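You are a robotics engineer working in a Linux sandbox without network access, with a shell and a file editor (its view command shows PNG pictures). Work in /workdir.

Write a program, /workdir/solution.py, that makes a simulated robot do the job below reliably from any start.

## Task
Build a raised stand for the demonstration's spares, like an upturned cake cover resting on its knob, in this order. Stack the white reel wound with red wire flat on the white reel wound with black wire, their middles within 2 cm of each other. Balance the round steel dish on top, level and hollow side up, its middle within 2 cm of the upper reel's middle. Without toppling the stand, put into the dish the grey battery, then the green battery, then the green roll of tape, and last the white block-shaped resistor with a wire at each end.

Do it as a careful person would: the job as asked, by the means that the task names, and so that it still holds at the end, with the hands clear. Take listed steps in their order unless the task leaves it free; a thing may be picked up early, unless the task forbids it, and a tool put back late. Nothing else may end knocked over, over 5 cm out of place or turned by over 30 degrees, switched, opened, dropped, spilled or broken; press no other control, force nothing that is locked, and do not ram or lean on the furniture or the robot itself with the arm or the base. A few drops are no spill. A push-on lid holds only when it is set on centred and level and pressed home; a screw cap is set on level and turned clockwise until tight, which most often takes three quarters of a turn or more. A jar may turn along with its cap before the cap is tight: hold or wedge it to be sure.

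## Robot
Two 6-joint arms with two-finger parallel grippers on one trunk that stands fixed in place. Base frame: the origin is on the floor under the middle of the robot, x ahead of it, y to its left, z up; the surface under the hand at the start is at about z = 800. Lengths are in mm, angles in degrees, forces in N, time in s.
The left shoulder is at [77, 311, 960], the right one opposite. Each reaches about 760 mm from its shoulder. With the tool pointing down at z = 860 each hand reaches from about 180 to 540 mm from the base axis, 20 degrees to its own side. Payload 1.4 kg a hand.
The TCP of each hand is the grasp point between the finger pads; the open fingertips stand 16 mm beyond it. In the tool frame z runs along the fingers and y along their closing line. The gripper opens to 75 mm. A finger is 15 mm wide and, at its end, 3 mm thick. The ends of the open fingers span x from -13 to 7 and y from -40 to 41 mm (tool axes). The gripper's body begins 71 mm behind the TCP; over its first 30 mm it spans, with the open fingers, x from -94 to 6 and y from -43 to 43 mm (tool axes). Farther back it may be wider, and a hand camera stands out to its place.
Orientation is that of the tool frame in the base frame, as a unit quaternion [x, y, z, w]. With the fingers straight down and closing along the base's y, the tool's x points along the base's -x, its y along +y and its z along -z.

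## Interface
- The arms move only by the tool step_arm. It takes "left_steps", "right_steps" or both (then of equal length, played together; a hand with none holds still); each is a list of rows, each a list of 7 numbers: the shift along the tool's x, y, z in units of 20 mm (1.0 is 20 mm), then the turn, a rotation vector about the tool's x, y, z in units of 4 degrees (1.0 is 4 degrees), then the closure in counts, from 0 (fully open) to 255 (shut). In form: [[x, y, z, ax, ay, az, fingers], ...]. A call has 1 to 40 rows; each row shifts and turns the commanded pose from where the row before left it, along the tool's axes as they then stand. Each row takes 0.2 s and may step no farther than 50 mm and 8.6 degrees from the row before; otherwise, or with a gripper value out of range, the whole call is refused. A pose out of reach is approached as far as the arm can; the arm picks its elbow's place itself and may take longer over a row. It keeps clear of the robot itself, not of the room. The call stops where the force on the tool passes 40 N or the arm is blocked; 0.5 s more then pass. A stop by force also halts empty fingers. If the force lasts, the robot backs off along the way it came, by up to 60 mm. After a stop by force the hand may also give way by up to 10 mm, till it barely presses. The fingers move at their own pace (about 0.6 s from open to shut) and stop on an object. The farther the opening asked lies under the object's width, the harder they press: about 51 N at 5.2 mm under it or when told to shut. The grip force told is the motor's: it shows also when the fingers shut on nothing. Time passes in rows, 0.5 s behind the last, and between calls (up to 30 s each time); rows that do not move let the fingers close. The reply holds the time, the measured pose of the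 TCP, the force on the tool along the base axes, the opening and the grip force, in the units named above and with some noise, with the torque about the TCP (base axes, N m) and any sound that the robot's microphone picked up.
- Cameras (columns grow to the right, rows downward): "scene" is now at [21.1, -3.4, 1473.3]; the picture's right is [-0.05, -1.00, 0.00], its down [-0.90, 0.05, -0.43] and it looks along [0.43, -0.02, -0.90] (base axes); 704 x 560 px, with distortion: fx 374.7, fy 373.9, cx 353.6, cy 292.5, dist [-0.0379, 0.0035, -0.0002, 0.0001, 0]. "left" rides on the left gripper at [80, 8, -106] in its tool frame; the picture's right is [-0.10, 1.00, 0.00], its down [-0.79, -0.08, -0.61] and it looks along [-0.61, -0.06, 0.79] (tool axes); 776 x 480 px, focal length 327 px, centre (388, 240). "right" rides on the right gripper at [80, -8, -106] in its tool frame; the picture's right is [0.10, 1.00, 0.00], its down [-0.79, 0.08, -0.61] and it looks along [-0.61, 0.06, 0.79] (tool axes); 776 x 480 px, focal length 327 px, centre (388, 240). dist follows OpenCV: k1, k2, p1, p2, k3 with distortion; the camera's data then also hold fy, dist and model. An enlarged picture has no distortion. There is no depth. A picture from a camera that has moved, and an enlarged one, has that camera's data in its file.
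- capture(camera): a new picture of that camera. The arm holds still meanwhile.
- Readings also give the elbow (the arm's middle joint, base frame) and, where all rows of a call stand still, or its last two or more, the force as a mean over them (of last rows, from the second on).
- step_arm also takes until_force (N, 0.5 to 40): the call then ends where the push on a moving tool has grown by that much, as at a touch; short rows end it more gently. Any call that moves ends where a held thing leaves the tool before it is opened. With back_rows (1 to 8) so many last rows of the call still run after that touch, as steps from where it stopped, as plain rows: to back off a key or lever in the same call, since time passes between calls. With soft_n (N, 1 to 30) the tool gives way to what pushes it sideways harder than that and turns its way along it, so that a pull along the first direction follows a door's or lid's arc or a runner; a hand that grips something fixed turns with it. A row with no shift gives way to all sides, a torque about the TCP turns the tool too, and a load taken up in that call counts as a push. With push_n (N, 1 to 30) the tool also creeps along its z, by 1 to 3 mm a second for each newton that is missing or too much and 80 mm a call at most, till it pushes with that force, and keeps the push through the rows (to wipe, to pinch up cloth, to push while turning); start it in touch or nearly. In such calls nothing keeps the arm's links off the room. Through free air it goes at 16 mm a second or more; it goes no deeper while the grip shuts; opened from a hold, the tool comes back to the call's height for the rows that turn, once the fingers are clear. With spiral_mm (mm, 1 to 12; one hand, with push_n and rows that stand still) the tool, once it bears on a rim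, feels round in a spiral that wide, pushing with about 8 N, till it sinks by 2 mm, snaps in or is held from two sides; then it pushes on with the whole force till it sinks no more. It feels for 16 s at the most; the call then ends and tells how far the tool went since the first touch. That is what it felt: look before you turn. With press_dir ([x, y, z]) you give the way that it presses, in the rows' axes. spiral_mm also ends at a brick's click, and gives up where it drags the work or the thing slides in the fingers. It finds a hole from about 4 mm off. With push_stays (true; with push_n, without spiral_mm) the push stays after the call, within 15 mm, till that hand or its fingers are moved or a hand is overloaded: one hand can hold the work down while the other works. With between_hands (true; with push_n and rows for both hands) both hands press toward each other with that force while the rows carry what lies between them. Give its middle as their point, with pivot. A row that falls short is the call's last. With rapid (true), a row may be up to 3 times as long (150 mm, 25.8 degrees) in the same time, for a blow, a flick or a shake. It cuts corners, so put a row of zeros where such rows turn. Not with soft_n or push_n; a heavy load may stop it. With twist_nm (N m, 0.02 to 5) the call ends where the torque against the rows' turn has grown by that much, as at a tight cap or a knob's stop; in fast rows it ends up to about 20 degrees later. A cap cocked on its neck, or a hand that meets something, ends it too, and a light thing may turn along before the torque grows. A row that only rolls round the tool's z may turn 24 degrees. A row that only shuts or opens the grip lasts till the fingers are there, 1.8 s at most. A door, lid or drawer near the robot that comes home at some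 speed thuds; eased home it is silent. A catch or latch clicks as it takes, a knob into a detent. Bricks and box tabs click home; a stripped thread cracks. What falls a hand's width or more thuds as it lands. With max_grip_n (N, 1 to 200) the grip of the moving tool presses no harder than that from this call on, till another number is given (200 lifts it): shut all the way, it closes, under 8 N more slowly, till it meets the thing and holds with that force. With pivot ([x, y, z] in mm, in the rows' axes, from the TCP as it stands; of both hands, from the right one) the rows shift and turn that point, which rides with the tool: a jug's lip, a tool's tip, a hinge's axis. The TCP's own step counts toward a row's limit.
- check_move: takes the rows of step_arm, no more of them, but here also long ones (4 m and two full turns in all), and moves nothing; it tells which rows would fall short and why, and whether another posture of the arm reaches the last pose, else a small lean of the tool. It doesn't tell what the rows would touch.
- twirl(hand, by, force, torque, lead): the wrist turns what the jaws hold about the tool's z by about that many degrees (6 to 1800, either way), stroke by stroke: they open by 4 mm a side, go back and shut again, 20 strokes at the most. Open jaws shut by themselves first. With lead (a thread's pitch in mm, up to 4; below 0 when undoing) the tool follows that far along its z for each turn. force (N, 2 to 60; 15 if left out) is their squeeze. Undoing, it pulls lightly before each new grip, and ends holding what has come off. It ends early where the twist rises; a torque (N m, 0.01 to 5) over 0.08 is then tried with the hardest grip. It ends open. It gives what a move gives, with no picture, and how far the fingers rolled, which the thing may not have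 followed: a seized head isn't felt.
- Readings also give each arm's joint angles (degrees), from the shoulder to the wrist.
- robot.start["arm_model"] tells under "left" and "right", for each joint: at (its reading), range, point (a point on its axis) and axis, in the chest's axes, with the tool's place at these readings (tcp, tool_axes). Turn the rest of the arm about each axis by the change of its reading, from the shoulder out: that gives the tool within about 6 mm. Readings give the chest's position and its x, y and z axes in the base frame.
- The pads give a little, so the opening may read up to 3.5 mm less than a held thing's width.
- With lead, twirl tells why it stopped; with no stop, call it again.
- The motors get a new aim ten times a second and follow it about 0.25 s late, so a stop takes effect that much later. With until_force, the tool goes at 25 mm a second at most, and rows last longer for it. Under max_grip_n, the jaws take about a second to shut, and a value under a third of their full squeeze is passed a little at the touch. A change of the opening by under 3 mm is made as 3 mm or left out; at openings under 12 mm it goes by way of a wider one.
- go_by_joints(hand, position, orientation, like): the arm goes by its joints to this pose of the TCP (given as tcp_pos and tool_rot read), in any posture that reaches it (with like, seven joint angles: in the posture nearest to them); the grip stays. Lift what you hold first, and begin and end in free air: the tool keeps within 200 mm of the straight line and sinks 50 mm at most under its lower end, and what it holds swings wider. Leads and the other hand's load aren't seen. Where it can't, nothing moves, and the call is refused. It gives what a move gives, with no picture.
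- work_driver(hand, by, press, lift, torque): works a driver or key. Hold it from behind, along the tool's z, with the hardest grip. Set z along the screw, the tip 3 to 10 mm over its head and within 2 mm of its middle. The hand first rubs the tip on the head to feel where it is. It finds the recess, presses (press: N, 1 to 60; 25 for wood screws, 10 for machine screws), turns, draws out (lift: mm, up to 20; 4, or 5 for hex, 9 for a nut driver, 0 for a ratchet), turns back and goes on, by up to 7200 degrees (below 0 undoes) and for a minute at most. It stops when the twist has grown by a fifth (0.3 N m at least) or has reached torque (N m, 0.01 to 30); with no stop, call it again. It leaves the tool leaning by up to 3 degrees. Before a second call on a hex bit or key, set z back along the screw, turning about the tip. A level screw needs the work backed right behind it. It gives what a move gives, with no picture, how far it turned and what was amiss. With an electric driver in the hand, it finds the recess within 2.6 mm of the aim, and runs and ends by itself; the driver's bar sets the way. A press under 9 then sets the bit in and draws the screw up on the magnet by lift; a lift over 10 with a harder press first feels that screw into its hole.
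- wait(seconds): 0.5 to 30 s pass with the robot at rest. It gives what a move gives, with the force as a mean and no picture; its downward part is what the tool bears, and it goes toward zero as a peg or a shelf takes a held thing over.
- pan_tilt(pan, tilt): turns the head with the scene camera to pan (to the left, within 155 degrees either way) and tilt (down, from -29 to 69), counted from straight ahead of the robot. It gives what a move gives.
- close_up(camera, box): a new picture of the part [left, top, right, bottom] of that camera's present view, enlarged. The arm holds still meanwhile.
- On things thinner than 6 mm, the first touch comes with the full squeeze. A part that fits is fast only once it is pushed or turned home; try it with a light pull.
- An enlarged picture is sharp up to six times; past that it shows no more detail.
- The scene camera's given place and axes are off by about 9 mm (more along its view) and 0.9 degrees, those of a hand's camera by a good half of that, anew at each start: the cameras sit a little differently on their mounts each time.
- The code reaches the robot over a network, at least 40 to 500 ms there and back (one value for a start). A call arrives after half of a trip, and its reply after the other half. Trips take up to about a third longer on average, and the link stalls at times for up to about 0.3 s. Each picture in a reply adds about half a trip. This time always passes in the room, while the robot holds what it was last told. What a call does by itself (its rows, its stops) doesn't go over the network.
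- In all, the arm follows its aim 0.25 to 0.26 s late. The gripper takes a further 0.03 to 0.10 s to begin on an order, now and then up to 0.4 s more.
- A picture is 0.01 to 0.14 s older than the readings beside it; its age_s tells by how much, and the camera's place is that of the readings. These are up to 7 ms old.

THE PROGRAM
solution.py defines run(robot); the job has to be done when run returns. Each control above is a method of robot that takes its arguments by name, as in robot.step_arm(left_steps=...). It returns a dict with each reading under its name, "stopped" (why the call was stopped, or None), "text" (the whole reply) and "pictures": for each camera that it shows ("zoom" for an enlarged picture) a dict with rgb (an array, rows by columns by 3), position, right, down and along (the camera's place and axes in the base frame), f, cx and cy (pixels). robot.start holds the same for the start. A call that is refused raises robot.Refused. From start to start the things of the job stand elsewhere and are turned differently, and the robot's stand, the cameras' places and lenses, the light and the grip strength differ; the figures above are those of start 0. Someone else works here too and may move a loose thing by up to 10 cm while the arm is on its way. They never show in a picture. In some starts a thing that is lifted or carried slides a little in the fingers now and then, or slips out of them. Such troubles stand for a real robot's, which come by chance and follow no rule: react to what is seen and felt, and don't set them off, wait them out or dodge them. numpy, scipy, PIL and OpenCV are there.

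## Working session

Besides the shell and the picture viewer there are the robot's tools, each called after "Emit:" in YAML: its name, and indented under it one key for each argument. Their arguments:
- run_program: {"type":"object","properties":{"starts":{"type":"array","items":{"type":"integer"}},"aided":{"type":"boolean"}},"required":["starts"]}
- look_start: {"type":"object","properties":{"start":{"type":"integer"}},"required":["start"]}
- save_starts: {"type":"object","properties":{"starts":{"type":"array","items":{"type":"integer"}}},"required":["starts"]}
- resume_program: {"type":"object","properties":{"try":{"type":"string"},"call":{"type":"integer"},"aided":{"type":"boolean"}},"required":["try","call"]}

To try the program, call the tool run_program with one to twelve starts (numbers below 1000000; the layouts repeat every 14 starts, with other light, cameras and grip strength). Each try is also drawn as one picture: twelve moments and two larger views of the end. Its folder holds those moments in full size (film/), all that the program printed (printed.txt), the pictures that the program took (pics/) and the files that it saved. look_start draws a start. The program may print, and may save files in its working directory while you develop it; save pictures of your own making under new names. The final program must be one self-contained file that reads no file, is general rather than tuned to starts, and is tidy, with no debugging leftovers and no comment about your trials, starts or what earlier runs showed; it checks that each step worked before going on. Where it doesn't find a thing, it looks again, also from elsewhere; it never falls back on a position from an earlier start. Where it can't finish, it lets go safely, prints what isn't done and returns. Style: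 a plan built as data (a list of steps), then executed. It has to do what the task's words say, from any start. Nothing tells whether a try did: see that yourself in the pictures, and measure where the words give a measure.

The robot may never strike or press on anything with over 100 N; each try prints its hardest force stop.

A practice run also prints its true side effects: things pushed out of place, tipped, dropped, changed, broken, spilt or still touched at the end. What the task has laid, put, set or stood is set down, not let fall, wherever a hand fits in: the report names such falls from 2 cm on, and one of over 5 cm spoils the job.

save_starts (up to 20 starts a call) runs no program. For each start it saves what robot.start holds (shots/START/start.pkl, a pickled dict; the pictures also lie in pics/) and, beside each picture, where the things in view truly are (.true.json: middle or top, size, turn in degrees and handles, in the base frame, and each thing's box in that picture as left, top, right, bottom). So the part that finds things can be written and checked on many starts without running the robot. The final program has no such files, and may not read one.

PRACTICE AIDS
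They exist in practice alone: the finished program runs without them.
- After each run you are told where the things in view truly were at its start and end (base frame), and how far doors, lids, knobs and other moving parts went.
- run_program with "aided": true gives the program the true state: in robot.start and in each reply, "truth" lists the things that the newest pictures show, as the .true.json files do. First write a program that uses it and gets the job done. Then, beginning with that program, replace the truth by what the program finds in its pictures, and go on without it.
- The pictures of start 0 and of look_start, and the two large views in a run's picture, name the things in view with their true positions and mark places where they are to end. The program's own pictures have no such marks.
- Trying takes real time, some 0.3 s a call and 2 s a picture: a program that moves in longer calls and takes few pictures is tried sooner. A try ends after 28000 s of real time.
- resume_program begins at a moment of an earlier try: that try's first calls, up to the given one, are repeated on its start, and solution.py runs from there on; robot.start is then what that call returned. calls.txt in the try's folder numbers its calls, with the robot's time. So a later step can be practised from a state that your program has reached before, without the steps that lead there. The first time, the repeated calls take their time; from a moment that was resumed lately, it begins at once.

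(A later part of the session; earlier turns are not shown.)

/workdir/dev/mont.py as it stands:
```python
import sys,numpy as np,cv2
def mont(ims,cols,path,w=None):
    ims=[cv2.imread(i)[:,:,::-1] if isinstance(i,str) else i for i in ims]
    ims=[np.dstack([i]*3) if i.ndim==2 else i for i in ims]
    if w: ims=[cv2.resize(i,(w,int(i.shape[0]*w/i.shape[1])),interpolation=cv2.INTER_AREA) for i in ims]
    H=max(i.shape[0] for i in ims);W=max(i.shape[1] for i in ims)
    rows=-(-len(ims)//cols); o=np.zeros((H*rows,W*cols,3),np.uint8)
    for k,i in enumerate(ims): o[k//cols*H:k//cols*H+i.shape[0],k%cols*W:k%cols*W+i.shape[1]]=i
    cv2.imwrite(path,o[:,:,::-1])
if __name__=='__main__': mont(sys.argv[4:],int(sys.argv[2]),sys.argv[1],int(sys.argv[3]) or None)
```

```bash
cd /workdir && cat src/f_bench.py
```

```text
# ---------------------------------------------------------------- the map of the bench

WORK_CENTRE, WORK_HALF = (450.0, 0.0), (230.0, 570.0)
HEAD_TILT = 58
# The heights at which a thing may stand while the stand is built.
LEVELS = {"red reel": (TABLE, TABLE + REEL.height), "dish": (TABLE, TABLE + 2 * REEL.height)}


def distance_to(shape, pose, points):
    """Distance of points from a thing; below zero inside it."""
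    x, y, z = pose.inverse()(points).T
    if shape is DISH:
        flat, gaps = np.c_[np.hypot(x, y), z], []
        for start, run in zip(DISH_PROFILE, np.diff(DISH_PROFILE, axis=0)):
            share = np.clip((flat - start) @ run / (run @ run), 0, 1)
            gaps.append(np.linalg.norm(flat - start - share[:, None] * run, axis=1) - 1)
        return np.min(gaps, 0)
    sides = [np.hypot(x, y) - shape.half[0]] if shape.round else [abs(x) - shape.half[0], abs(y) - shape.half[1]]
    out = np.array([*sides, abs(z - shape.height / 2) - shape.height / 2])
    gap = np.linalg.norm(np.maximum(out, 0), axis=0) + np.minimum(out.max(0), 0)
    if shape.wires:
        gap = np.minimum(gap, np.linalg.norm([np.maximum(abs(x) - shape.reach, 0), y, z - shape.height / 2], axis=0))
    return gap


def upright(pose, shape):
    """A body for a thing that stands or lies on a level top."""
    return Body(pose, (10, 10, 0, 0, 0, 0 if shape.round else 10), shape.outlines)


def wire_is_red(view, pose):
    winding = view.region(pose(np.vstack([ring(22, 2), ring(22, 22)]))) & ~view.region(pose(ring(27, 24)), 1)
    winding &= view.clear > 0
    return winding.sum() > 10 and view.colours["red"][winding].mean() > 0.25


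def identify(name, view, guess):
    """The fitted body if the named thing is at about this pose in the view, else None."""
    shape = SHAPES[name]
    body = upright(guess, shape)
    fit([(view, body)], (12, 8, 5, 3, 2))
    if body.match < 0.55 or body.seen < 0.4:
        return None
    if shape is REEL and wire_is_red(view, body.pose) != (name == "red reel"):
        return None
    return body


def find_level(name, view, guess):
    """The fitted body of a thing that may be raised or askew: its size in the picture tells its height."""
    shape, tilt = SHAPES[name], 15 if name == "dish" else 0
    free = Body(guess, (40, 40, 40, tilt, tilt, 0), shape.outlines)
    fit([(view, free)], (30, 20, 12, 8, 5, 3, 2) if shape is DISH else (12, 8, 5, 3, 2))
    level = min(LEVELS[name], key=lambda level: abs(level - free.pose.p[2]))
    if abs(level - free.pose.p[2]) < 12 and free.pose.tilt < 5:
        top = view.on_level(view.project(free.pose(shape.height * UP)), level + shape.height)
        return identify(name, view, Pose(top - shape.height * UP))
    return free if shape is DISH and free.match > 0.6 else None


class Bench:
    """Where the things are, as the head camera shows them."""

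    def __init__(self, robot, arms):
        self.robot, self.arms = robot, arms
        self.things = {}
        self.carried = set()
        self.clutter = np.zeros((0, 2))
        self.bare = np.zeros((0, 2))
        self.head_error = None
        robot.pan_tilt(pan=0, tilt=HEAD_TILT)
        picture = robot.capture(camera="scene")["pictures"]["scene"]
        self.head = View(picture, Body(camera_pose(picture)))

    def close_up(self, points):
        """An enlarged head camera picture that takes in the points, with the hands masked."""
        pixels, size = self.head.project(points), self.head.size
        low, high = pixels.min(0) - 6, pixels.max(0) + 6
        half = size * np.clip(((high - low) / size).max(), 1 / 6, 1) / 2
        middle = np.clip((low + high) / 2, half, size - half)
        box = [int(value) for value in (*(middle - half), *(middle + half))]
        picture = self.robot.close_up(camera="scene", box=box)["pictures"]["zoom"]
        view = View(picture, Body(camera_pose(picture) @ (self.head_error or Pose())))
        for arm in self.arms:
            for part in hand_parts(arm.opening):
                view.hide(arm.pose(part), int(view.f / 150))
        return view

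    def close_up_of(self, shape, pose):
        return self.close_up(pose(shape.hull * (1.25, 1.25, 1)))

    def overview(self):
        """Three enlarged pictures that cover the bench in front of the robot, and the patch that each is for."""
        (x, y), (deep, wide) = WORK_CENTRE, WORK_HALF
        for middle in (y + wide / 1.5, y, y - wide / 1.5):
            patch = block((x - deep, x + deep), (middle - wide / 3 - 50, middle + wide / 3 + 50), (TABLE,))
            yield self.close_up(patch), (x, middle), (deep, wide / 3)

    def survey(self):
        """Map everything anew. What the stand hides stays where it was last seen."""
        tiles, sightings = list(self.overview()), []
        last, self.things = self.things, {}
        for name in SHAPES:
            above = self.things.get({"red reel": "dish", "black reel": "red reel"}.get(name))
            if above and abs(above.p[2] - TABLE - REEL.height * (2 if name == "red reel" else 1)) < 1:
                below = Pose(above.p - REEL.height * UP)
                self.things[name] = last[name] if name in last and length(last[name].p - below.p) < 25 else below
            elif name in self.carried and "dish" in self.things and (pose := self.find_in_dish(name, last.get(name))):
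                self.things[name] = pose
            elif sighting := self.find(name, tiles, last.get(name)):
                self.things[name] = sighting[1].pose
                sightings.append((name, *sighting))
            elif name in last and self.behind_dish(name, last[name]):
                self.things[name] = last[name]
        if self.head_error is None and len(sightings) > 3:
            self.calibrate_head(sightings)
        self.chart(tiles)

    def guesses(self, name, tiles, last):
        """Poses worth a closer look: where the thing last was, then where the overview shows its like."""
        shape = SHAPES[name]
        if last and (name in LEVELS or last.p[2] < TABLE + 1):
            yield last
        found = [guess for view, centre, half in tiles for guess in search(view, shape, centre, half)]
        for _, guess in sorted(found, key=lambda guess: -guess[0])[:5]:
            if self.room(guess(shape.height / 2 * UP)[None]) > 2:
                seen = (identify(name, view, guess) for view, _, _ in tiles if view.shows(guess.p))
                body = next(filter(None, seen), None)
                if body or shape is DISH:
                    yield body.pose if body else guess

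    def find(self, name, tiles, last):
        """A close-up that shows the thing, and its body fitted there; None if it isn't found."""
        for guess in self.guesses(name, tiles, last):
            view = self.close_up_of(SHAPES[name], guess)
            if name != "dish" and "dish" in self.things:
                view.hide(self.things["dish"](DISH.hull), 0) if self.things["dish"].p[2] > TABLE + 1 else None
            raised = name in LEVELS and self.head_error is not None
            body = (find_level if raised else identify)(name, view, guess)
            if body:
                return view, body
        return None

    def find_in_dish(self, name, last):
        if name in SPARES and last and last.p[2] > self.things["dish"].p[2] + 5:
            return last
        return None

    def behind_dish(self, name, pose):
        """Whether the dish hides a good part of a thing from the head camera."""
        if "dish" not in self.things or name == "dish":
            return False
        thing = self.head.region(pose(SHAPES[name].hull))
        return pose.p[2] < TABLE + 1 and (thing & self.head.region(self.things["dish"](DISH.hull))).sum() > 0.3 * thing.sum()

    def chart(self, tiles):
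        """Note which spots of the bench top are bare, and which bear things that aren't the job's."""
        (x, y), (deep, wide), cell = WORK_CENTRE, WORK_HALF, 5
        spots = np.stack(np.meshgrid(np.arange(x - deep, x + deep, cell), np.arange(y - wide, y + wide, cell),
                                     TABLE, indexing="ij"), -1)[:, :, 0]
        known, taken = np.zeros((2, *spots.shape[:2]), bool)
        for view, _, _ in tiles:
            other = view.colours["other"].copy()
            for name, pose in self.things.items():
                other[view.region(pose(SHAPES[name].hull), 6)] = 0
            pixels = view.project(spots)
            clear = view.sample(view.clear, pixels) > 0
            known |= clear
            taken |= clear & (view.sample(cv2.blur(other, (5, 5)), pixels) > 0.5)
        patches = ndimage.label(taken | ~known)[0]
        off_bench = np.isin(patches, patches[0]) & (patches > 0)
        self.clutter = spots[taken & ~off_bench][:, :2]
        self.bare = spots[ndimage.distance_transform_edt(np.pad(known & ~taken, 1))[1:-1, 1:-1] * cell > 55][:, :2]

    def calibrate_head(self, sightings):
        """The things' known sizes give the head camera's height and tilt over the bench."""
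        told = sightings[0][1].camera.pose
        camera = Body(told, (6, 6, 10, 1, 1, 0.01))
        for _, view, body in sightings:
            view.camera = camera
            body.slack = np.array(body.slack) * 5
        fit([(view, body) for _, view, body in sightings], (5, 3, 2, 2))
        self.head_error = told.inverse() @ camera.pose
        self.things.update({name: body.pose for name, _, body in sightings})

    def room(self, points, but=()):
        """The least distance of the points from the job's things."""
        gaps = [distance_to(SHAPES[name], pose, points).min() for name, pose in self.things.items() if name not in but]
        return min(gaps, default=np.inf)

    def room_over_clutter(self, points, height=30):
        low = points[points[:, 2] < TABLE + height, :2]
        if not len(low) or not len(self.clutter):
            return np.inf
        return cKDTree(self.clutter).query(low)[0].min()

    def rests_on(self, name, support, within):
        """Whether a thing stands level on another, with their middles so close."""
        if not {name, support} <= self.things.keys():
            return False
        step = self.things[name].p - self.things[support].p
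        return self.things[name].tilt < 3 and abs(step[2] - SHAPES[support].height) < 3 and length(step[:2]) < within

    def in_dish(self, name):
        if name not in SPARES or not {name, "dish"} <= self.things.keys():
            return False
        local = self.things["dish"].inverse()(self.things[name].p)
        return length(local[:2]) < DISH_INNER and DISH_FLOOR / 2 < local[2] < DISH.height

    def covered(self, name):
        """Whether a thing lies under or in another, so that it is no good as a landmark."""
        return self.in_dish(name) or any(self.rests_on(other, name, 30) for other in LEVELS)


# ---------------------------------------------------------------- the hands' cameras

class Eyes:
    """Finds a hand's place in the map, and the place of what it holds."""

    def __init__(self, robot, bench):
        self.robot, self.bench = robot, bench

    def view(self, arm):
        picture = self.robot.capture(camera=arm.side)["pictures"][arm.side]
        if not arm.mount_known and arm.opening > 25 and not arm.load:
            mount = fit_mount(picture, arm.mount, arm.opening)
            arm.mount, arm.mount_known = mount or arm.mount, mount is not None
        tool = arm.pose
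        view = View(picture, Body(tool @ arm.mount))
        for part in hand_parts(arm.opening)[:6]:
            view.hide(tool(part), 4 if arm.mount_known else 20)
        return view

    def measure_load(self, arm, view):
        """Fit the held thing's pose in the hand; it can slide along the pads and swing between them."""
        load, shape = arm.load, arm.load.shape
        pads = Pose(load.in_hand.inverse().p)
        kind = (lambda o: (o.channel, o.sign)) if shape.round else (lambda o: ("any", 0))
        outlines = [Outline(pads.inverse()(o.points), *kind(o)) for o in shape.outlines]
        slack = (5, 4, 5, 8, 8, 8) if shape is DISH else (3, 0.5, 3, 1.5, 4, 1.5)
        swings = block((0, -8, 8), (0, -12, 12), (0, -8, 8)) if shape is DISH else block((0,), (0, -15, 15), (0,))
        camera, view.camera = view.camera, Body(arm.mount)
        best = None
        for swing in swings:
            body = Body((load.in_hand @ pads).moved(np.zeros(3), swing), slack, outlines)
            fit([(view, body)], (24, 16, 10, 6, 4, 3, 2) if shape.round else (10, 6, 4, 3, 2))
            if best is None or body.match > best.match + 0.05:
                best = body
            if best.match > 0.75:
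                break
        view.camera = camera
        if best.match > 0.55:
            load.in_hand = best.pose @ pads.inverse()
        return best.match

    def sight(self, arm, wanted=None):
        """Look through a hand's camera and fix the hand's place by the things that it shows.

        The wanted thing's place in the map gives way a little to the picture. Returns the names of the things seen.
        """
        bench, view = self.bench, self.view(arm)
        tool, camera = arm.pose, view.camera
        if arm.load:
            self.measure_load(arm, view)
            view.hide((tool @ arm.load.in_hand)(arm.load.shape.hull), 4)
        if arm.sighted is None:
            shift, twist = 10, 4
        else:
            change = tool.minus(arm.sighted)
            travel = length(change[:3]) + 2 * length(change[3:])
            shift, twist = 1 + travel / 120, 0.35 + travel / 500
        camera.slack = (shift,) * 3 + (twist,) * 3
        marks = {}
        for name, pose in bench.things.items():
            if view.shows(pose.p, 60) and length(pose.p - camera.pose.p) < 450 and not bench.covered(name):
                window = 12 + 12 * twist
                guesses = search(view, SHAPES[name], pose.p[:2], (window, window), pose.p[2])
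                guesses = [guess for score, guess in guesses if score > 0.45 and length(guess.p - pose.p) < 1.5 * window]
                if guesses:
                    marks[name] = min(guesses, key=lambda guess: length(guess.p - pose.p))
        bodies = self.align(view, marks, wanted)
        if bodies:
            arm.learn(camera.pose @ arm.mount.inverse())
        if wanted in bodies:
            bench.things[wanted] = bodies[wanted].pose
        return set(bodies)

    def align(self, view, marks, wanted):
        """Fit the camera to the things that it shows; returns the bodies of those that agree with the map."""
        if not marks:
            return {}
        camera, things = view.camera, self.bench.things
        tops = np.array([SHAPES[name].height * 0.8 * UP for name in marks])
        mapped = tops + [things[name].p for name in marks]
        pixels = view.project(tops + [guess.p for guess in marks.values()])

        def misses(change):
            camera.pose = camera.prior.moved(change[:3], change[3:])
            return np.r_[(view.project(mapped) - pixels).ravel() / 2.5, change / camera.slack]

        off = misses(least_squares(misses, np.zeros(6), loss="soft_l1").x)[:-6].reshape(-1, 2)
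        bodies = {}
        for name, miss in zip(marks, off):
            shape, pose = SHAPES[name], things[name]
            turned = not shape.round and abs(wrapped(2 * (marks[name].yaw - pose.yaw))) > 40
            if length(miss) < 4 and not turned:
                give = 1.5 if name == wanted else 0.8
                bodies[name] = Body(pose, (give, give, 0, 0, 0, 0 if shape.round else 3 * give), shape.outlines)
        for reaches in ((10, 7, 5, 3), (3, 2, 2)):
            if bodies:
                fit([(view, body) for body in bodies.values()], reaches)
            bodies = {name: body for name, body in bodies.items() if body.match > 0.45 and body.seen > 0.15}
        if not bodies:
            camera.pose = camera.prior
        return bodies

    def watch_dish(self, arm):
        """Fix the hand's place by the dish in it, with the head camera: the dish hides the stand from the hand's."""
        body = Body(arm.pose @ arm.load.in_hand, (3, 3, 2, 0.7, 0.7, 0), DISH.outlines)
        fit([(self.bench.close_up_of(DISH, body.pose), body)], (30, 20, 12, 8, 5, 3, 2))
        if body.match * body.seen > 0.25:
            arm.learn(body.pose @ arm.load.in_hand.inverse())
        return body.match * body.seen

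    def look_for(self, arm, name):
        """Search all that a hand's camera shows of the bench for a thing; returns whether it was found."""
        bench, shape = self.bench, SHAPES[name]
        self.sight(arm)
        view = self.view(arm)
        for _, guess in search(view, shape, arm.pose.p[:2], (260, 260), count=6):
            if bench.room(guess(shape.height / 2 * UP)[None]) > 2 and (body := identify(name, view, guess)):
                bench.things[name] = body.pose
                return True
        return False
```

```bash
cd /workdir && cat src/g_plan.py src/h_job.py
```

```text
# ---------------------------------------------------------------- choosing grips and places

# In the dish the batteries lie left and right, the tape between them and the resistor across their ends.
BATTERY_SEAT, TAPE_SEAT = 43.0, 13.0


@dataclass
class Grip:
    """A way to hold a thing: the tool in the thing's frame, and the openings before and after."""
    tool: Pose
    width: float
    wide: float
    loose: float
    cost: float


def lowest_tip(tool, opening):
    return tool(np.vstack(both_fingers(FINGER[:16], opening)))[:, 2].min()


def grips(shape):
    """The grips for a shape: the pads on its middle, the fingertips just above what it rests on."""
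    up_the_pad = -np.array([np.sin(np.radians(FINGER_SLANT)), 0, np.cos(np.radians(FINGER_SLANT))])
    if shape is DISH:
        for lean in (10, 20, 30):
            for sign in (1, -1):
                axes = tool_axes(0, lean, -sign * DISH_SLOPE)
                pad = np.array([0, sign * 69.5, 30])
                yield Grip(Pose(pad - axes @ (TIP + 10 * up_the_pad), axes), 3, 28, 32, abs(lean - 17) / 10)
        return
    width = 2 * shape.half[1]
    wide = min(width + 18, FULL_OPENING)
    tip_gap = 5 if shape.round else 1.5
    for lean in (10, 16, 22, 28, 34, 40):
        for side in (0,) if shape.round else (0, -7, 7, -13, 13):
            axes = tool_axes(0, lean, side)
            tool = Pose(shape.height / 2 * UP - axes @ TIP, axes)
            depth = (lowest_tip(tool, wide) - tip_gap) / (axes @ up_the_pad)[2]
            if depth > (0.5 if shape is RESISTOR else 1.5) or side == 0:
                cost = abs(lean - 20) / 12 + abs(side) / 4
                yield Grip(tool.moved(-depth * axes @ up_the_pad), width, wide, wide if shape is REEL else width + 6, cost)


def yaws_about(outward, step=15):
    return [outward + turned for turned in range(-105, 106, step)]


def crowding(room, wanted, least):
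    """The cost of having less room than wanted."""
    return np.inf if room < least else 6 * (max(0, wanted - room) / (wanted - least)) ** 2


@dataclass
class Spot:
    """A pose to leave a thing in, and what speaks against it."""
    pose: Pose
    cost: float = 0.0


def rest_on(spot, name, in_hand, opening):
    """The tool's pose that rests a held thing in a spot, with the opened fingertips no lower than it."""
    shape = SHAPES[name]
    tool = spot @ in_hand.inverse()
    foot = spot(shape.height / 2 * UP)[2] - shape.height / 2
    return tool.moved(UP * max(0, foot + 0.5 - lowest_tip(tool, opening)))


class Planner:
    """Finds the hand, the grip and the turn of the wrist that leave the most room and reach to spare."""

    def __init__(self, bench):
        self.bench = bench

    def hand_room(self, tool, opening, but):
        """Room round a hand that comes down to this pose from above."""
        points = hand_points(opening)
        swept = np.vstack([lifted(tool, rise)(points) for rise in (0, 3, 12, 25, 40, 60, 80)])
        above_bench = swept[len(FINGER) * 2:len(points), 2].min() - TABLE
        return min(self.bench.room(swept, but), above_bench)

    def wall_room(self, tool, opening):
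        """Room between the fingers and the wall of the dish."""
        dish = self.bench.things["dish"]
        x, y, z = dish.inverse()(tool(hand_points(opening))).T
        wall = DISH_INNER + (z - DISH_FLOOR) * 7 / 28
        return np.hypot(wall - np.hypot(x, y), np.maximum(z - DISH.height, 0)).min() * np.sign(
            (wall - np.hypot(x, y))[z < DISH.height].min(initial=1))

    def cost(self, arm, tool, opening, name, into_dish=False):
        if into_dish:
            cost = crowding(self.wall_room(tool, opening), 14, 5)
            cost += crowding(self.hand_room(tool, opening, [name, "dish"]), 5, 0.5) / 2 if cost < np.inf else 0
        else:
            cost = crowding(self.hand_room(tool, opening, [name]), 16, 4)
        if cost < np.inf:
            cost += arm.strain(tool.moved(12 * UP))
        if cost < np.inf and (name == "dish" or into_dish):
            cost += arm.strain(tool.moved(45 * UP))
        if cost < np.inf:
            cost += min(crowding(self.bench.room_over_clutter(tool(hand_points(opening))), 15, 0), 6)
        return cost

    def take_at(self, arm, name, grip):
        """The cheapest way to use this grip on a thing: the cost, and the thing's frame for it."""
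        pose = self.bench.things[name]
        yaws = np.array(yaws_about(bearing(pose.p - arm.chain.base))) - pose.yaw if SHAPES[name].round else (0, 180)
        frames = [pose @ Pose(R=turn(UP * yaw)) for yaw in yaws]
        return min(((self.cost(arm, frame @ grip.tool, grip.wide, name) + grip.cost, frame) for frame in frames),
                   key=lambda option: option[0])

    def leave_at(self, arm, name, grip, spots, support):
        """The cheapest of the spots for a thing held with this grip."""
        best = (np.inf, None)
        for spot in sorted(spots, key=lambda spot: spot.cost)[:600]:
            if spot.cost >= best[0]:
                break
            tool = rest_on(spot.pose, name, grip.tool.inverse(), grip.loose)
            cost = spot.cost + self.cost(arm, tool, grip.loose, name, support == "dish")
            best = min(best, (cost, spot), key=lambda option: option[0])
        return best

    def choose(self, name, support):
        """The arm, grip and frame for taking a thing to its support; None if there is no way."""
        options = [(*self.take_at(arm, name, grip), arm, grip) for arm in self.bench.arms
                   if length((self.bench.things[name].p - arm.chain.base)[:2]) < 720 for grip in grips(SHAPES[name])]
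        best, spots = (np.inf, None), {}
        for cost, frame, arm, grip in sorted(options, key=lambda option: option[0]):
            if cost >= best[0]:
                break
            if arm not in spots:
                spots[arm] = self.spots(arm, name, support)
            cost += self.leave_at(arm, name, grip, spots[arm], support)[0]
            best = min(best, (cost, (arm, grip, frame)), key=lambda option: option[0])
        return best[1]

    def spots(self, arm, name, support):
        """Where a thing may be left: in the dish, on another thing or, with no support, aside on the bench."""
        if support == "dish":
            return self.in_dish(arm, name)
        return self.on_top(arm, support) if support else self.aside(arm, name)

    def on_top(self, arm, support):
        place = self.bench.things[support].p + SHAPES[support].height * UP
        return [Spot(Pose(place, turn(UP * yaw))) for yaw in yaws_about(bearing(place - arm.chain.base))]

    def aside(self, arm, name):
        """Bare spots of the bench that are clear of the stand and handy for the hand nearest to it."""
        bench, found = self.bench, []
        stand = bench.things.get("black reel", bench.things[name]).p
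        builder = min(bench.arms, key=lambda arm: length(stand - arm.chain.base))
        for place in np.c_[bench.bare, np.full(len(bench.bare), TABLE)][::7]:
            reaches = [length((place - one.chain.base)[:2]) for one in (arm, builder)]
            clear = bench.room(place[None], [name]) > SHAPES[name].reach + 35
            if clear and length((place - stand)[:2]) > 165 and 270 < min(reaches):
                cost = length(place - bench.things[name].p) / 100 + max(0, max(reaches) - 450) / 20
                found.append(Spot(Pose(place, turn(UP * bearing(place - arm.chain.base))), cost))
        return found

    def seat_cost(self, name, place, outward):
        """How far a place in the dish is from one that leaves room for the spares yet to come."""
        bench = self.bench
        batteries = [bench.things[other].p - bench.things["dish"].p for other in SPARES[:2]
                     if other != name and bench.in_dish(other)]
        side = heading(bearing(batteries[0]) if batteries else outward - 125)
        if SHAPES[name] is RESISTOR:
            return 0
        if SHAPES[name] is TAPE:
            return min(length(place - sign * TAPE_SEAT * np.cross(UP, side)) for sign in (1, -1)) / 4
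        return length(place - BATTERY_SEAT * side * (-1 if batteries else 1)) / 4

    def in_dish(self, arm, name):
        """Spots on the dish's floor and, should that be too full, on the tape."""
        bench, shape, found = self.bench, SHAPES[name], []
        dish, skin, axis = bench.things["dish"], shape.skin, Pose(shape.height / 2 * UP)
        outward = bearing(dish.p - arm.chain.base)
        for place in block(*[np.arange(-48, 49, 3.0)] * 2, (0,)):
            along = outward + wrapped(2 * (bearing(place) + 90 - outward)) / 2
            if length(place) + shape.half[1] > DISH_INNER - 3:
                continue
            for yaw in yaws_about(outward, 21) if shape.round else (along - 15, along, along + 15):
                pose = Pose(dish.p + place + DISH_FLOOR * UP, turn(UP * yaw))
                points = pose(skin)
                cost = crowding(DISH_INNER - np.hypot(*(points - dish.p)[:, :2].T).max(), 9, 3) / 2
                if cost < np.inf:
                    cost += crowding(bench.room(points, but=[name, "dish"]), 6, 0.5) + self.seat_cost(name, place, outward)
                    rolls = (0,) if shape is TAPE or shape is RESISTOR else (0, -10, 10, -20, 20)
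                    found += [Spot(pose @ axis @ Pose(R=turn((roll, 0, 0))) @ axis.inverse(), cost + abs(roll) / 20)
                              for roll in rolls if cost < np.inf]
        if name != "tape" and bench.in_dish("tape"):
            found += [Spot(spot.pose, 12) for spot in self.on_top(arm, "tape")]
        return found


# ---------------------------------------------------------------- the job

@dataclass(frozen=True)
class Step:
    """Bring a thing to its support: onto a reel, into the dish or, with none, out of the dish's way."""
    thing: str
    support: str = None

    def __str__(self):
        if self.support is None:
            return f"move the {self.thing} clear of the stand"
        return f"put the {self.thing} {'into' if self.support == 'dish' else 'on'} the {self.support}"


def make_plan():
    return [Step("red reel", "black reel"),
            *[Step(spare) for spare in SPARES],
            Step("dish", "red reel"),
            *[Step(spare, "dish") for spare in SPARES]]


TRIES = 6
CENTRED = 13.0


class Job:
    """The moves that the plan's steps are made of, and the checks on them."""

    def __init__(self, robot):
        self.robot = robot
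        self.arms = [Arm(robot, side) for side in ("left", "right")]
        for arm in self.arms:
            arm.park()
        self.bench = Bench(robot, self.arms)
        self.eyes = Eyes(robot, self.bench)
        self.planner = Planner(self.bench)
        self.bench.survey()

    def is_done(self, step):
        bench = self.bench
        if step.support == "dish":
            return bench.in_dish(step.thing)
        if step.support:
            return bench.rests_on(step.thing, step.support, CENTRED)
        return bench.rests_on("dish", "red reel", 30) or not self.in_the_way(step.thing)

    def in_the_way(self, name):
        """Whether the raised dish would leave too little room to take a spare."""
        things = self.bench.things
        if not {name, "red reel"} <= things.keys() or self.bench.in_dish(name):
            return False
        raised = Pose(things["red reel"].p + REEL.height * UP)
        if length((things[name].p - raised.p)[:2]) > 220:
            return False
        self.bench.things = {**things, "dish": raised}
        cost = min(self.planner.take_at(arm, name, grip)[0] for arm in self.arms for grip in grips(SHAPES[name]))
        self.bench.things = things
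        return cost > 4

    def carry_out(self, step):
        for name in filter(None, (step.thing, step.support)):
            if name not in self.bench.things:
                self.look_around(name)
        support = step.support
        choice = self.planner.choose(step.thing, support)
        if choice is None and support:
            choice, support = self.planner.choose(step.thing, None), None
        if choice is None:
            raise Trouble(f"no hand can get at the {step.thing}")
        arm, grip, frame = choice
        spots = self.planner.spots(arm, step.thing, support)
        spot = self.planner.leave_at(arm, step.thing, grip, spots, support)[1].pose
        self.take(arm, step.thing, grip, frame)
        self.leave(arm, spot, support)

    def clear_hands(self):
        """Put back whatever a hand still holds, and park both."""
        for arm in self.arms:
            if arm.load and self.holds(arm):
                arm.go(arm.within_reach(lifted(arm.pose, 20)), speed=60)
                self.leave(arm, arm.load.home, None)
            elif arm.load:
                self.bench.things[arm.load.name] = arm.load.home
                arm.load = None
            arm.park()

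    def look_around(self, name):
        """Search for a thing with the hands' cameras, from several places."""
        for arm in sorted(self.arms, key=lambda arm: arm.side != ("right" if name in SPARES else "left")):
            self.get_bearings(arm)
            inward = -np.sign(arm.chain.base[1])
            for swing, yaw in ((40, 40), (20, 70), (0, 0), (-30, -30)):
                place = arm.chain.base * (1, 1, 0) + 380 * heading(inward * swing) + (TABLE + 130) * UP
                self.travel(arm, Pose(place, tool_axes(inward * yaw, 5)))
                if self.eyes.look_for(arm, name):
                    arm.park()
                    return
            arm.park()
        raise Trouble(f"the {name} is nowhere to be seen")

    def travel(self, arm, goal):
        """Go to a pose over the things in between, no higher than it takes to clear them."""
        start, goal = arm.pose, arm.within_reach(goal)
        shape = hand_points(arm.aperture if arm.aperture else arm.opening)
        if arm.load:
            shape = np.vstack([shape, arm.load.in_hand(arm.load.shape.skin)])
        margin = 20 if arm.load else 35
        for level in np.arange(min(start.p[2], goal.p[2]), TABLE + 220, 10):
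            ends = [arm.within_reach(pose.moved(UP * max(0, level - pose.p[2]))) for pose in (start, goal)]
            points = np.vstack([between(*ends, share, arm.chain.base)(shape) for share in np.linspace(0, 1, 25)])
            if min(self.bench.room(points), self.bench.room_over_clutter(points, 45)) > margin:
                break
        way = [pose for pose, end in zip(ends, (start, goal)) if pose.p[2] > end.p[2] + 1]
        arm.go(*way, goal, speed=100 if arm.load else 160)

    def get_bearings(self, arm):
        """A first look from high up, at several things at once."""
        if arm.sighted and arm.mount_known:
            return
        base = arm.chain.base
        near = sorted((pose.p for pose in self.bench.things.values()), key=lambda p: length((p - base)[:2]))[:3]
        way = (np.mean(near, 0) - base) * (1, 1, 0) if near else 400 * heading(0)
        for turned in (0, 15, -15):
            place = np.r_[(base + way * min(1 - 40 / length(way), 400 / length(way)))[:2], TABLE + 160]
            self.travel(arm, Pose(place, tool_axes(bearing(way) + turned, 10)))
            if len(self.eyes.sight(arm)) > (1 if turned == 0 else 0) and arm.mount_known:
                return
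        raise Trouble(f"the {arm.side} hand can't make out where it is")

    def holds(self, arm):
        width = arm.load.grip.width
        return max(width - 5, 0.8) < arm.opening < width + 4

    def check_hold(self, arm):
        if not self.holds(arm):
            raise Trouble(f"the {arm.load.name} isn't in the hand")

    def take(self, arm, name, grip, frame):
        """Bring the open hand round a thing, looking again on the way down, and lift it."""
        bench, shape = self.bench, SHAPES[name]
        self.get_bearings(arm)
        planned = bench.things[name]

        def thing():
            change = bench.things[name].minus(planned)
            return frame.moved(change[:3], UP * change[5])

        arm.aperture = grip.wide
        self.travel(arm, lifted(frame @ grip.tool, 65))
        for rise in (shape.height / 2 + 18, 5, 0):
            if name not in self.eyes.sight(arm, name) and rise:
                arm.go(arm.within_reach(lifted(thing() @ grip.tool, 65)))
                raise Trouble(f"the {name} isn't where it was")
            touched = arm.settle(arm.within_reach(lifted(thing() @ grip.tool, rise)), 2.0 if rise > 5 else 1.2)
            if touched:
                break
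        above = lowest_tip(arm.pose, arm.opening) - TABLE
        if touched and above < 8:
            arm.learn(arm.pose.moved(-above * UP))
        elif touched:
            arm.go(arm.within_reach(lifted(thing() @ grip.tool, 65)))
            raise Trouble(f"a finger met something at the {name}")
        in_hand = arm.pose.inverse() @ thing()
        if shape is not DISH:
            middle = grip.tool.inverse()(shape.height / 2 * UP)
            in_hand = grip.tool.inverse().moved((in_hand(shape.height / 2 * UP) - middle) * (1, 0, 1))
        arm.load = Load(name, in_hand, grip, thing())
        del bench.things[name]
        bench.carried.add(name)
        arm.grip(0, force=200 if shape is DISH else 40)
        self.check_hold(arm)
        arm.go(arm.within_reach(arm.pose.moved((40 if shape is DISH else 30) * UP)), speed=50)
        self.check_hold(arm)
        self.eyes.sight(arm)

    def leave(self, arm, spot, support):
        """Carry the held thing to a spot, lower it there under the camera's eye, and let go."""
        bench, load = self.bench, arm.load
        anchor = bench.things.get(support)
        gap = 4.0 if support == "dish" else 0.5

        def place():
            return spot.moved(bench.things[support].p - anchor.p) if support else spot

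        def target(rise):
            tool = rest_on(place(), load.name, load.in_hand, load.grip.loose).moved(gap * UP)
            return arm.within_reach(tool.moved(rise * UP) if load.shape is DISH else lifted(tool, rise))

        heights = (60, 35, 15, 5, 0) if support == "dish" else (38, 20, 8, 0)
        self.travel(arm, target(heights[0]))
        for rise in heights[1:]:
            self.check_hold(arm)
            seen = self.eyes.sight(arm, support if load.shape is not DISH else None)
            if load.shape is DISH:
                self.eyes.watch_dish(arm)
            elif support and support not in seen and (rise == heights[1] or support == "dish"):
                raise Trouble(f"the {support} isn't where it was")
            if arm.settle(target(rise), 2.0 if rise > 8 else 1.5):
                break
        self.check_hold(arm)
        bench.things[load.name] = place()
        arm.grip(load.grip.loose)
        arm.load = None
        arm.glide(arm.command.moved(lifted(arm.pose, 30).p - arm.pose.p))
        arm.go(arm.within_reach(lifted(arm.pose, 45)), speed=80)


def run(robot):
    plan, job = make_plan(), Job(robot)
    tries = dict.fromkeys(plan, 0)
    while step := next((step for step in plan if not job.is_done(step)), None):
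        if tries[step] == TRIES:
            break
        tries[step] += 1
        try:
            job.carry_out(step)
        except (Trouble, robot.Refused) as trouble:
            print(f"Trying to {step}: {trouble}")
        job.clear_hands()
        job.bench.survey()
    left = [step for step in plan if step.support and not job.is_done(step)]
    print("Not done: " + "; ".join(map(str, left)) if left else "The stand is built and the spares are in the dish.")
```

```bash
cd /workdir && cat dev/hook.py dev/lib.py dev/tools_common.py build py; ls dev runs
```

```text
# ---- development hooks
import pickle, time, traceback
np.set_printoptions(precision=1, suppress=True, linewidth=200)
_LOG=[]; _T={'t':0,'truth':{}}
_NAMES={'red reel of hook-up wire':'red reel','black reel of hook-up wire':'black reel','steel parts dish':'dish','insulating tape':'tape','grey penlight cell':'grey battery','green penlight cell':'green battery','cement power resistor':'resistor'}
class _Spy:
    def __init__(s,r): s._r=r; s.start=r.start; s.Refused=r.Refused; s.n=0
    def __getattr__(s,k):
        def f(**a):
            r=getattr(s._r,k)(**a); s.n+=1; _T['n']=s.n
            _T['t']=r.get('t',_T['t'])
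            for t in r.get('truth') or []:
                if t['name'] in _NAMES: _T['truth'][_NAMES[t['name']]]=t
            if r.get('stopped'): _p('STOPPED',r['stopped'])
            for line in r['text'].split('\n'):
                if 'sound' in line or 'heard' in line: _p('SOUND',line)
            _LOG.append((k,a,{x:({c:{u:w for u,w in p.items() if u!='rgb'} for c,p in y.items()} if x=='pictures' else y) for x,y in r.items() if x!='text'}))
            return r
        return f
def _p(*a): print(f"[{_T.get('n',0)} {_T['t']:.0f}s]",*a)
def _tr(n):
    t=_T['truth'].get(n)
    return '' if not t else f"| true {t['centre']} tilt {t['tilt']} yaw {t['yaw']}"
def _wrap(cls,name,after):
    if not hasattr(cls,name): return
    f=getattr(cls,name)
    def g(self,*a,**k):
        arm=self if cls is Arm else (a[0] if a and isinstance(a[0],Arm) else None)
        pre=arm.pose if arm else None; ih=arm.load.in_hand if arm and arm.load else None
        t=time.process_time(); r=f(self,*a,**k); after(self,a,r,pre,ih,time.process_time()-t); return r
    setattr(cls,name,g)
def _mid(n,p): return p(SHAPES[n].height/2*UP)
def _rel(s,arm,w):
    T=_T['truth']; n=arm.load.name
    if w in T and n in T and w in s.bench.things:
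        return f" RELERR {_mid(n,arm.pose@arm.load.in_hand)-_mid(w,s.bench.things[w])-np.array(T[n]['centre'])+T[w]['centre']}"
    return ''
def _sight(s,a,r,pre,ih,dt):
    arm=a[0]; w=a[1] if len(a)>1 else None
    o=f"  sight {arm.side} {w} fix {arm.pose.minus(pre)} [{_T.pop('marks','')}]"
    if arm.load:
        at=arm.pose@arm.load.in_hand; o+=f" load {_T.pop('load',0):.2f} d{arm.load.in_hand.minus(ih)} at {_mid(arm.load.name,at)} tilt {at.tilt:.1f} {_tr(arm.load.name)}"+_rel(s,arm,w)
    _p(o)
_wrap(Eyes,'sight',_sight)
_wrap(Eyes,'align',lambda s,a,r,*_: _T.update(marks=' '.join(f"{n[:5]}:{r[n].match:.1f}" if n in r else f"!{n[:5]}" for n in a[1])))
_wrap(Eyes,'measure_load',lambda s,a,r,*_: _T.update(load=r))
_wrap(Eyes,'watch_dish',lambda s,a,r,pre,ih,dt: _p(f'  watch {r:.2f}',a[0].pose.minus(pre),_mid('dish',a[0].pose@ih),f"tilt {(a[0].pose@ih).tilt:.1f}",_tr('dish'),_rel(s,a[0],'red reel')))
def _map(s,a,r,*_):
    _p('SURVEY',f'{_[-1]:.1f}s')
    for n,p in s.things.items():
        old=_T.setdefault('shown',{}).get(n)
        if old is None or length(old-p.p)>2.5: _T['shown'][n]=p.p; _p('  map',n,_mid(n,p),f'yaw {p.yaw:.0f} tilt {p.tilt:.1f}',_tr(n))
    if len(s.things)<7: _p('  MISSING',set(SHAPES)-set(s.things))
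    _LOG.append(('map',{},{'things':{n:(p.p,p.R) for n,p in s.things.items()},'head_error':(s.head_error.p,s.head_error.R) if s.head_error else None}))
_wrap(Bench,'survey',_map)
_wrap(Arm,'settle',lambda s,a,r,pre,ih,dt: _p('  settle','TOUCH' if r else '',pre.minus(a[0])[:3],'->',s.pose.minus(a[0]),'lead',s.command.minus(s.reading)[:3]) if r or length(s.pose.minus(a[0])[:3])>a[1]+.5 or _VERBOSE else 0)
_wrap(Arm,'grip',lambda s,a,r,pre,ih,dt: _p('  grip',s.side,a,s.opening,'moved',s.pose.minus(pre)[:3],_tr(s.load.name) if s.load else ''))
def _axes(R): t=turn_of(turn(-UP*tool_yaw(R))@R@DOWN); return f"yaw {wrapped(tool_yaw(R)):.0f} lean {-t[1]:.0f} side {t[0]:.0f}"
_wrap(Planner,'choose',lambda s,a,r,pre,ih,dt: _p('CHOOSE',a,None if r is None else (r[0].side,_axes((r[2]@r[1].tool).R),f"room {s.hand_room(r[2]@r[1].tool,r[1].wide,[a[0]]):.0f}"),f'{dt:.1f}s'))
_leave=Job.leave
def _l(s,arm,spot,support):
    n=arm.load.name; tool=rest_on(spot,n,arm.load.in_hand,arm.load.grip.loose)
    _p('LEAVE',n,support,_mid(n,spot)-(s.bench.things[support].p if support else 0),_axes(tool.R),f"wall {s.planner.wall_room(tool,arm.load.grip.loose):.0f} room {s.planner.hand_room(tool,arm.load.grip.loose,['dish']):.0f}" if support=='dish' else '')
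    return _leave(s,arm,spot,support)
Job.leave=_l
_VERBOSE=False
_run=run
def run(robot):
    try: _run(_Spy(robot))
    except Exception: traceback.print_exc(file=__import__('sys').stdout)
    pickle.dump(_LOG,open('log.pkl','wb'))
    for n in SHAPES:
        if n in _T['truth']: print(n,_tr(n))
    print('\n'*3+' '*1500+'\n.')
import sys,glob,types,pickle,numpy as np,cv2
sys.path.insert(0,'/workdir/dev')
from mont import mont
np.set_printoptions(precision=2,suppress=True,linewidth=200)
src=''.join(open(f).read() for f in sorted(glob.glob('/workdir/src/*.py')))
S=types.ModuleType('S'); sys.modules['S']=S; open('/tmp/built.py','w').write(src); exec(compile(src,'/tmp/built.py','exec'),S.__dict__)
NAMES={'red reel':'red reel of hook-up wire','black reel':'black reel of hook-up wire','dish':'steel parts dish','tape':'insulating tape','grey battery':'grey penlight cell','green battery':'green penlight cell','resistor':'cement power resistor'}
def true_poses(tr):
    T={t['name']:t for t in tr}
    return {n:S.Pose([*T[m]['centre'][:2],T[m]['foot_top_z'][0]],S.turn([0,0,T[m]['yaw']])) for n,m in NAMES.items() if m in T}
def draw(view,bodies,im=None):
    im=np.clip(255*(view.rgb/255.)**.7,0,255).astype(np.uint8) if im is None else im
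    im[view.clear==0]//=2
    for b in bodies:
        for o in b.outlines:
            pts,e,n,vis,hit=view.edges(o,b.pose,2); px=view.project(pts)
            for p,q,v,h in zip(px,e,vis,hit):
                if v: cv2.circle(im,(int(p[0]*16),int(p[1]*16)),16,(0,255,0) if h and np.linalg.norm(p-q)<1.5 else (255,0,0),-1,cv2.LINE_AA,4)
    return im
import json,os
from PIL import Image
def load_run(run):
    """log entries with the rgb put back into the pictures"""
    L=pickle.load(open(f'{run}/log.pkl','rb'))
    files=[f for f in sorted(glob.glob(f'{run}/pics/*.png')) if not os.path.basename(f).startswith('000_')]
    metas=[(f,json.load(open(f[:-4]+'.json'))) for f in files]
    k=0
    for i,(c,a,r) in enumerate(L):
        if c in('capture','close_up'):
            for cam,p in r['pictures'].items():
                while not metas[k][0].endswith(cam+'.png'): k+=1
                p['file']=metas[k][0]; p['rgb']=np.array(Image.open(metas[k][0]).convert('RGB')); k+=1
    return L
def last_reading(L,i):
    while 't' not in L[i][2] or 'left_tcp_pos' not in L[i][2]: i-=1
    return L[i][2]
class Dummy:
    def __init__(s,start): s.start=start
import json,pickle,glob,numpy as np
def truth(s):
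    d={}
    for c in ['scene','right','left']:
        try:
            for t in json.load(open(f'shots/{s}/pics/000_{c}.true.json'))['things']:
                d.setdefault(t['name'],t)
        except FileNotFoundError: pass
    return d
def start(s): return pickle.load(open(f'shots/{s}/start.pkl','rb'))
#!/bin/bash
cd /workdir; cat src/*.py > solution.py; [ "$1" = final ] || cat dev/hook.py >> solution.py; python3 -m py_compile solution.py && wc -l solution.py
#!/bin/bash
PYTHONPATH=/workdir/dev:$PYTHONPATH exec python3 "$@"
dev:
hook.py
kin.py
lib.py
mont.py
tools_common.py

runs:
002_start0
003_start0
004_start0
005_start1
006_start10
007_start0
008_start0
```

```bash
cd /workdir && ls runs/008_start0 && ls runs/008_start0/pics | wc -l && ./py dev/mont.py /tmp/m1.png 3 1800 runs/008_start0/pics/40[5-9]_zoom.png runs/008_start0/pics/41[01]_zoom.png && ls runs/008_start0/pics | grep png | sed -n '100,175p' | tr '\n' ' '
```

```text
calls.txt
film
film.png
log.pkl
pics
printed.txt
solution.py
464
293_zoom.png 294_zoom.png 295_zoom.png 296_zoom.png 297_zoom.png 298_zoom.png 299_zoom.png 302_right.png 305_right.png 311_right.png 316_right.png 319_right.png 323_right.png 328_right.png 331_right.png 334_right.png 338_right.png 345_right.png 354_zoom.png 355_zoom.png 356_zoom.png 357_zoom.png 358_zoom.png 359_zoom.png 360_zoom.png 361_zoom.png 363_right.png 366_right.png 369_right.png 378_right.png 380_right.png 387_right.png 392_right.png 395_right.png 405_zoom.png 406_zoom.png 407_zoom.png 408_zoom.png 409_zoom.png 410_zoom.png 411_zoom.png 414_right.png 417_right.png 420_right.png 424_right.png 426_right.png 429_right.png 433_right.png 441_right.png 449_zoom.png 450_zoom.png 451_zoom.png 452_zoom.png 453_zoom.png 454_zoom.png 456_right.png 460_right.png 463_right.png 467_right.png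 469_right.png 472_right.png 475_right.png 487_zoom.png 488_zoom.png 489_zoom.png 490_zoom.png 491_zoom.png 492_zoom.png 494_left.png 497_left.png 500_left.png 504_left.png 507_left.png 510_left.png 513_left.png 521_zoom.png 
```

View /tmp/m1.png

```text
read_image /tmp/m1.png failed: ret.returncode=1, ret.stderr=b'convert: the picture is 5400x4317 pixels; each side may be at most 4096\n'
```

```bash
cd /workdir && cat dev/mont.py; ./py dev/mont.py /tmp/m1.png 3 600 runs/008_start0/pics/40[5-9]_zoom.png runs/008_start0/pics/41[01]_zoom.png runs/008_start0/pics/{387,395}_right.png
```

```text
import sys,numpy as np,cv2
def mont(ims,cols,path,w=None):
    ims=[cv2.imread(i)[:,:,::-1] if isinstance(i,str) else i for i in ims]
    ims=[np.dstack([i]*3) if i.ndim==2 else i for i in ims]
    if w: ims=[cv2.resize(i,(w,int(i.shape[0]*w/i.shape[1])),interpolation=cv2.INTER_AREA) for i in ims]
    H=max(i.shape[0] for i in ims);W=max(i.shape[1] for i in ims)
    rows=-(-len(ims)//cols); o=np.zeros((H*rows,W*cols,3),np.uint8)
    for k,i in enumerate(ims): o[k//cols*H:k//cols*H+i.shape[0],k%cols*W:k%cols*W+i.shape[1]]=i
    cv2.imwrite(path,o[:,:,::-1])
if __name__=='__main__': mont(sys.argv[4:],int(sys.argv[2]),sys.argv[1],int(sys.argv[3]) or None)
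```

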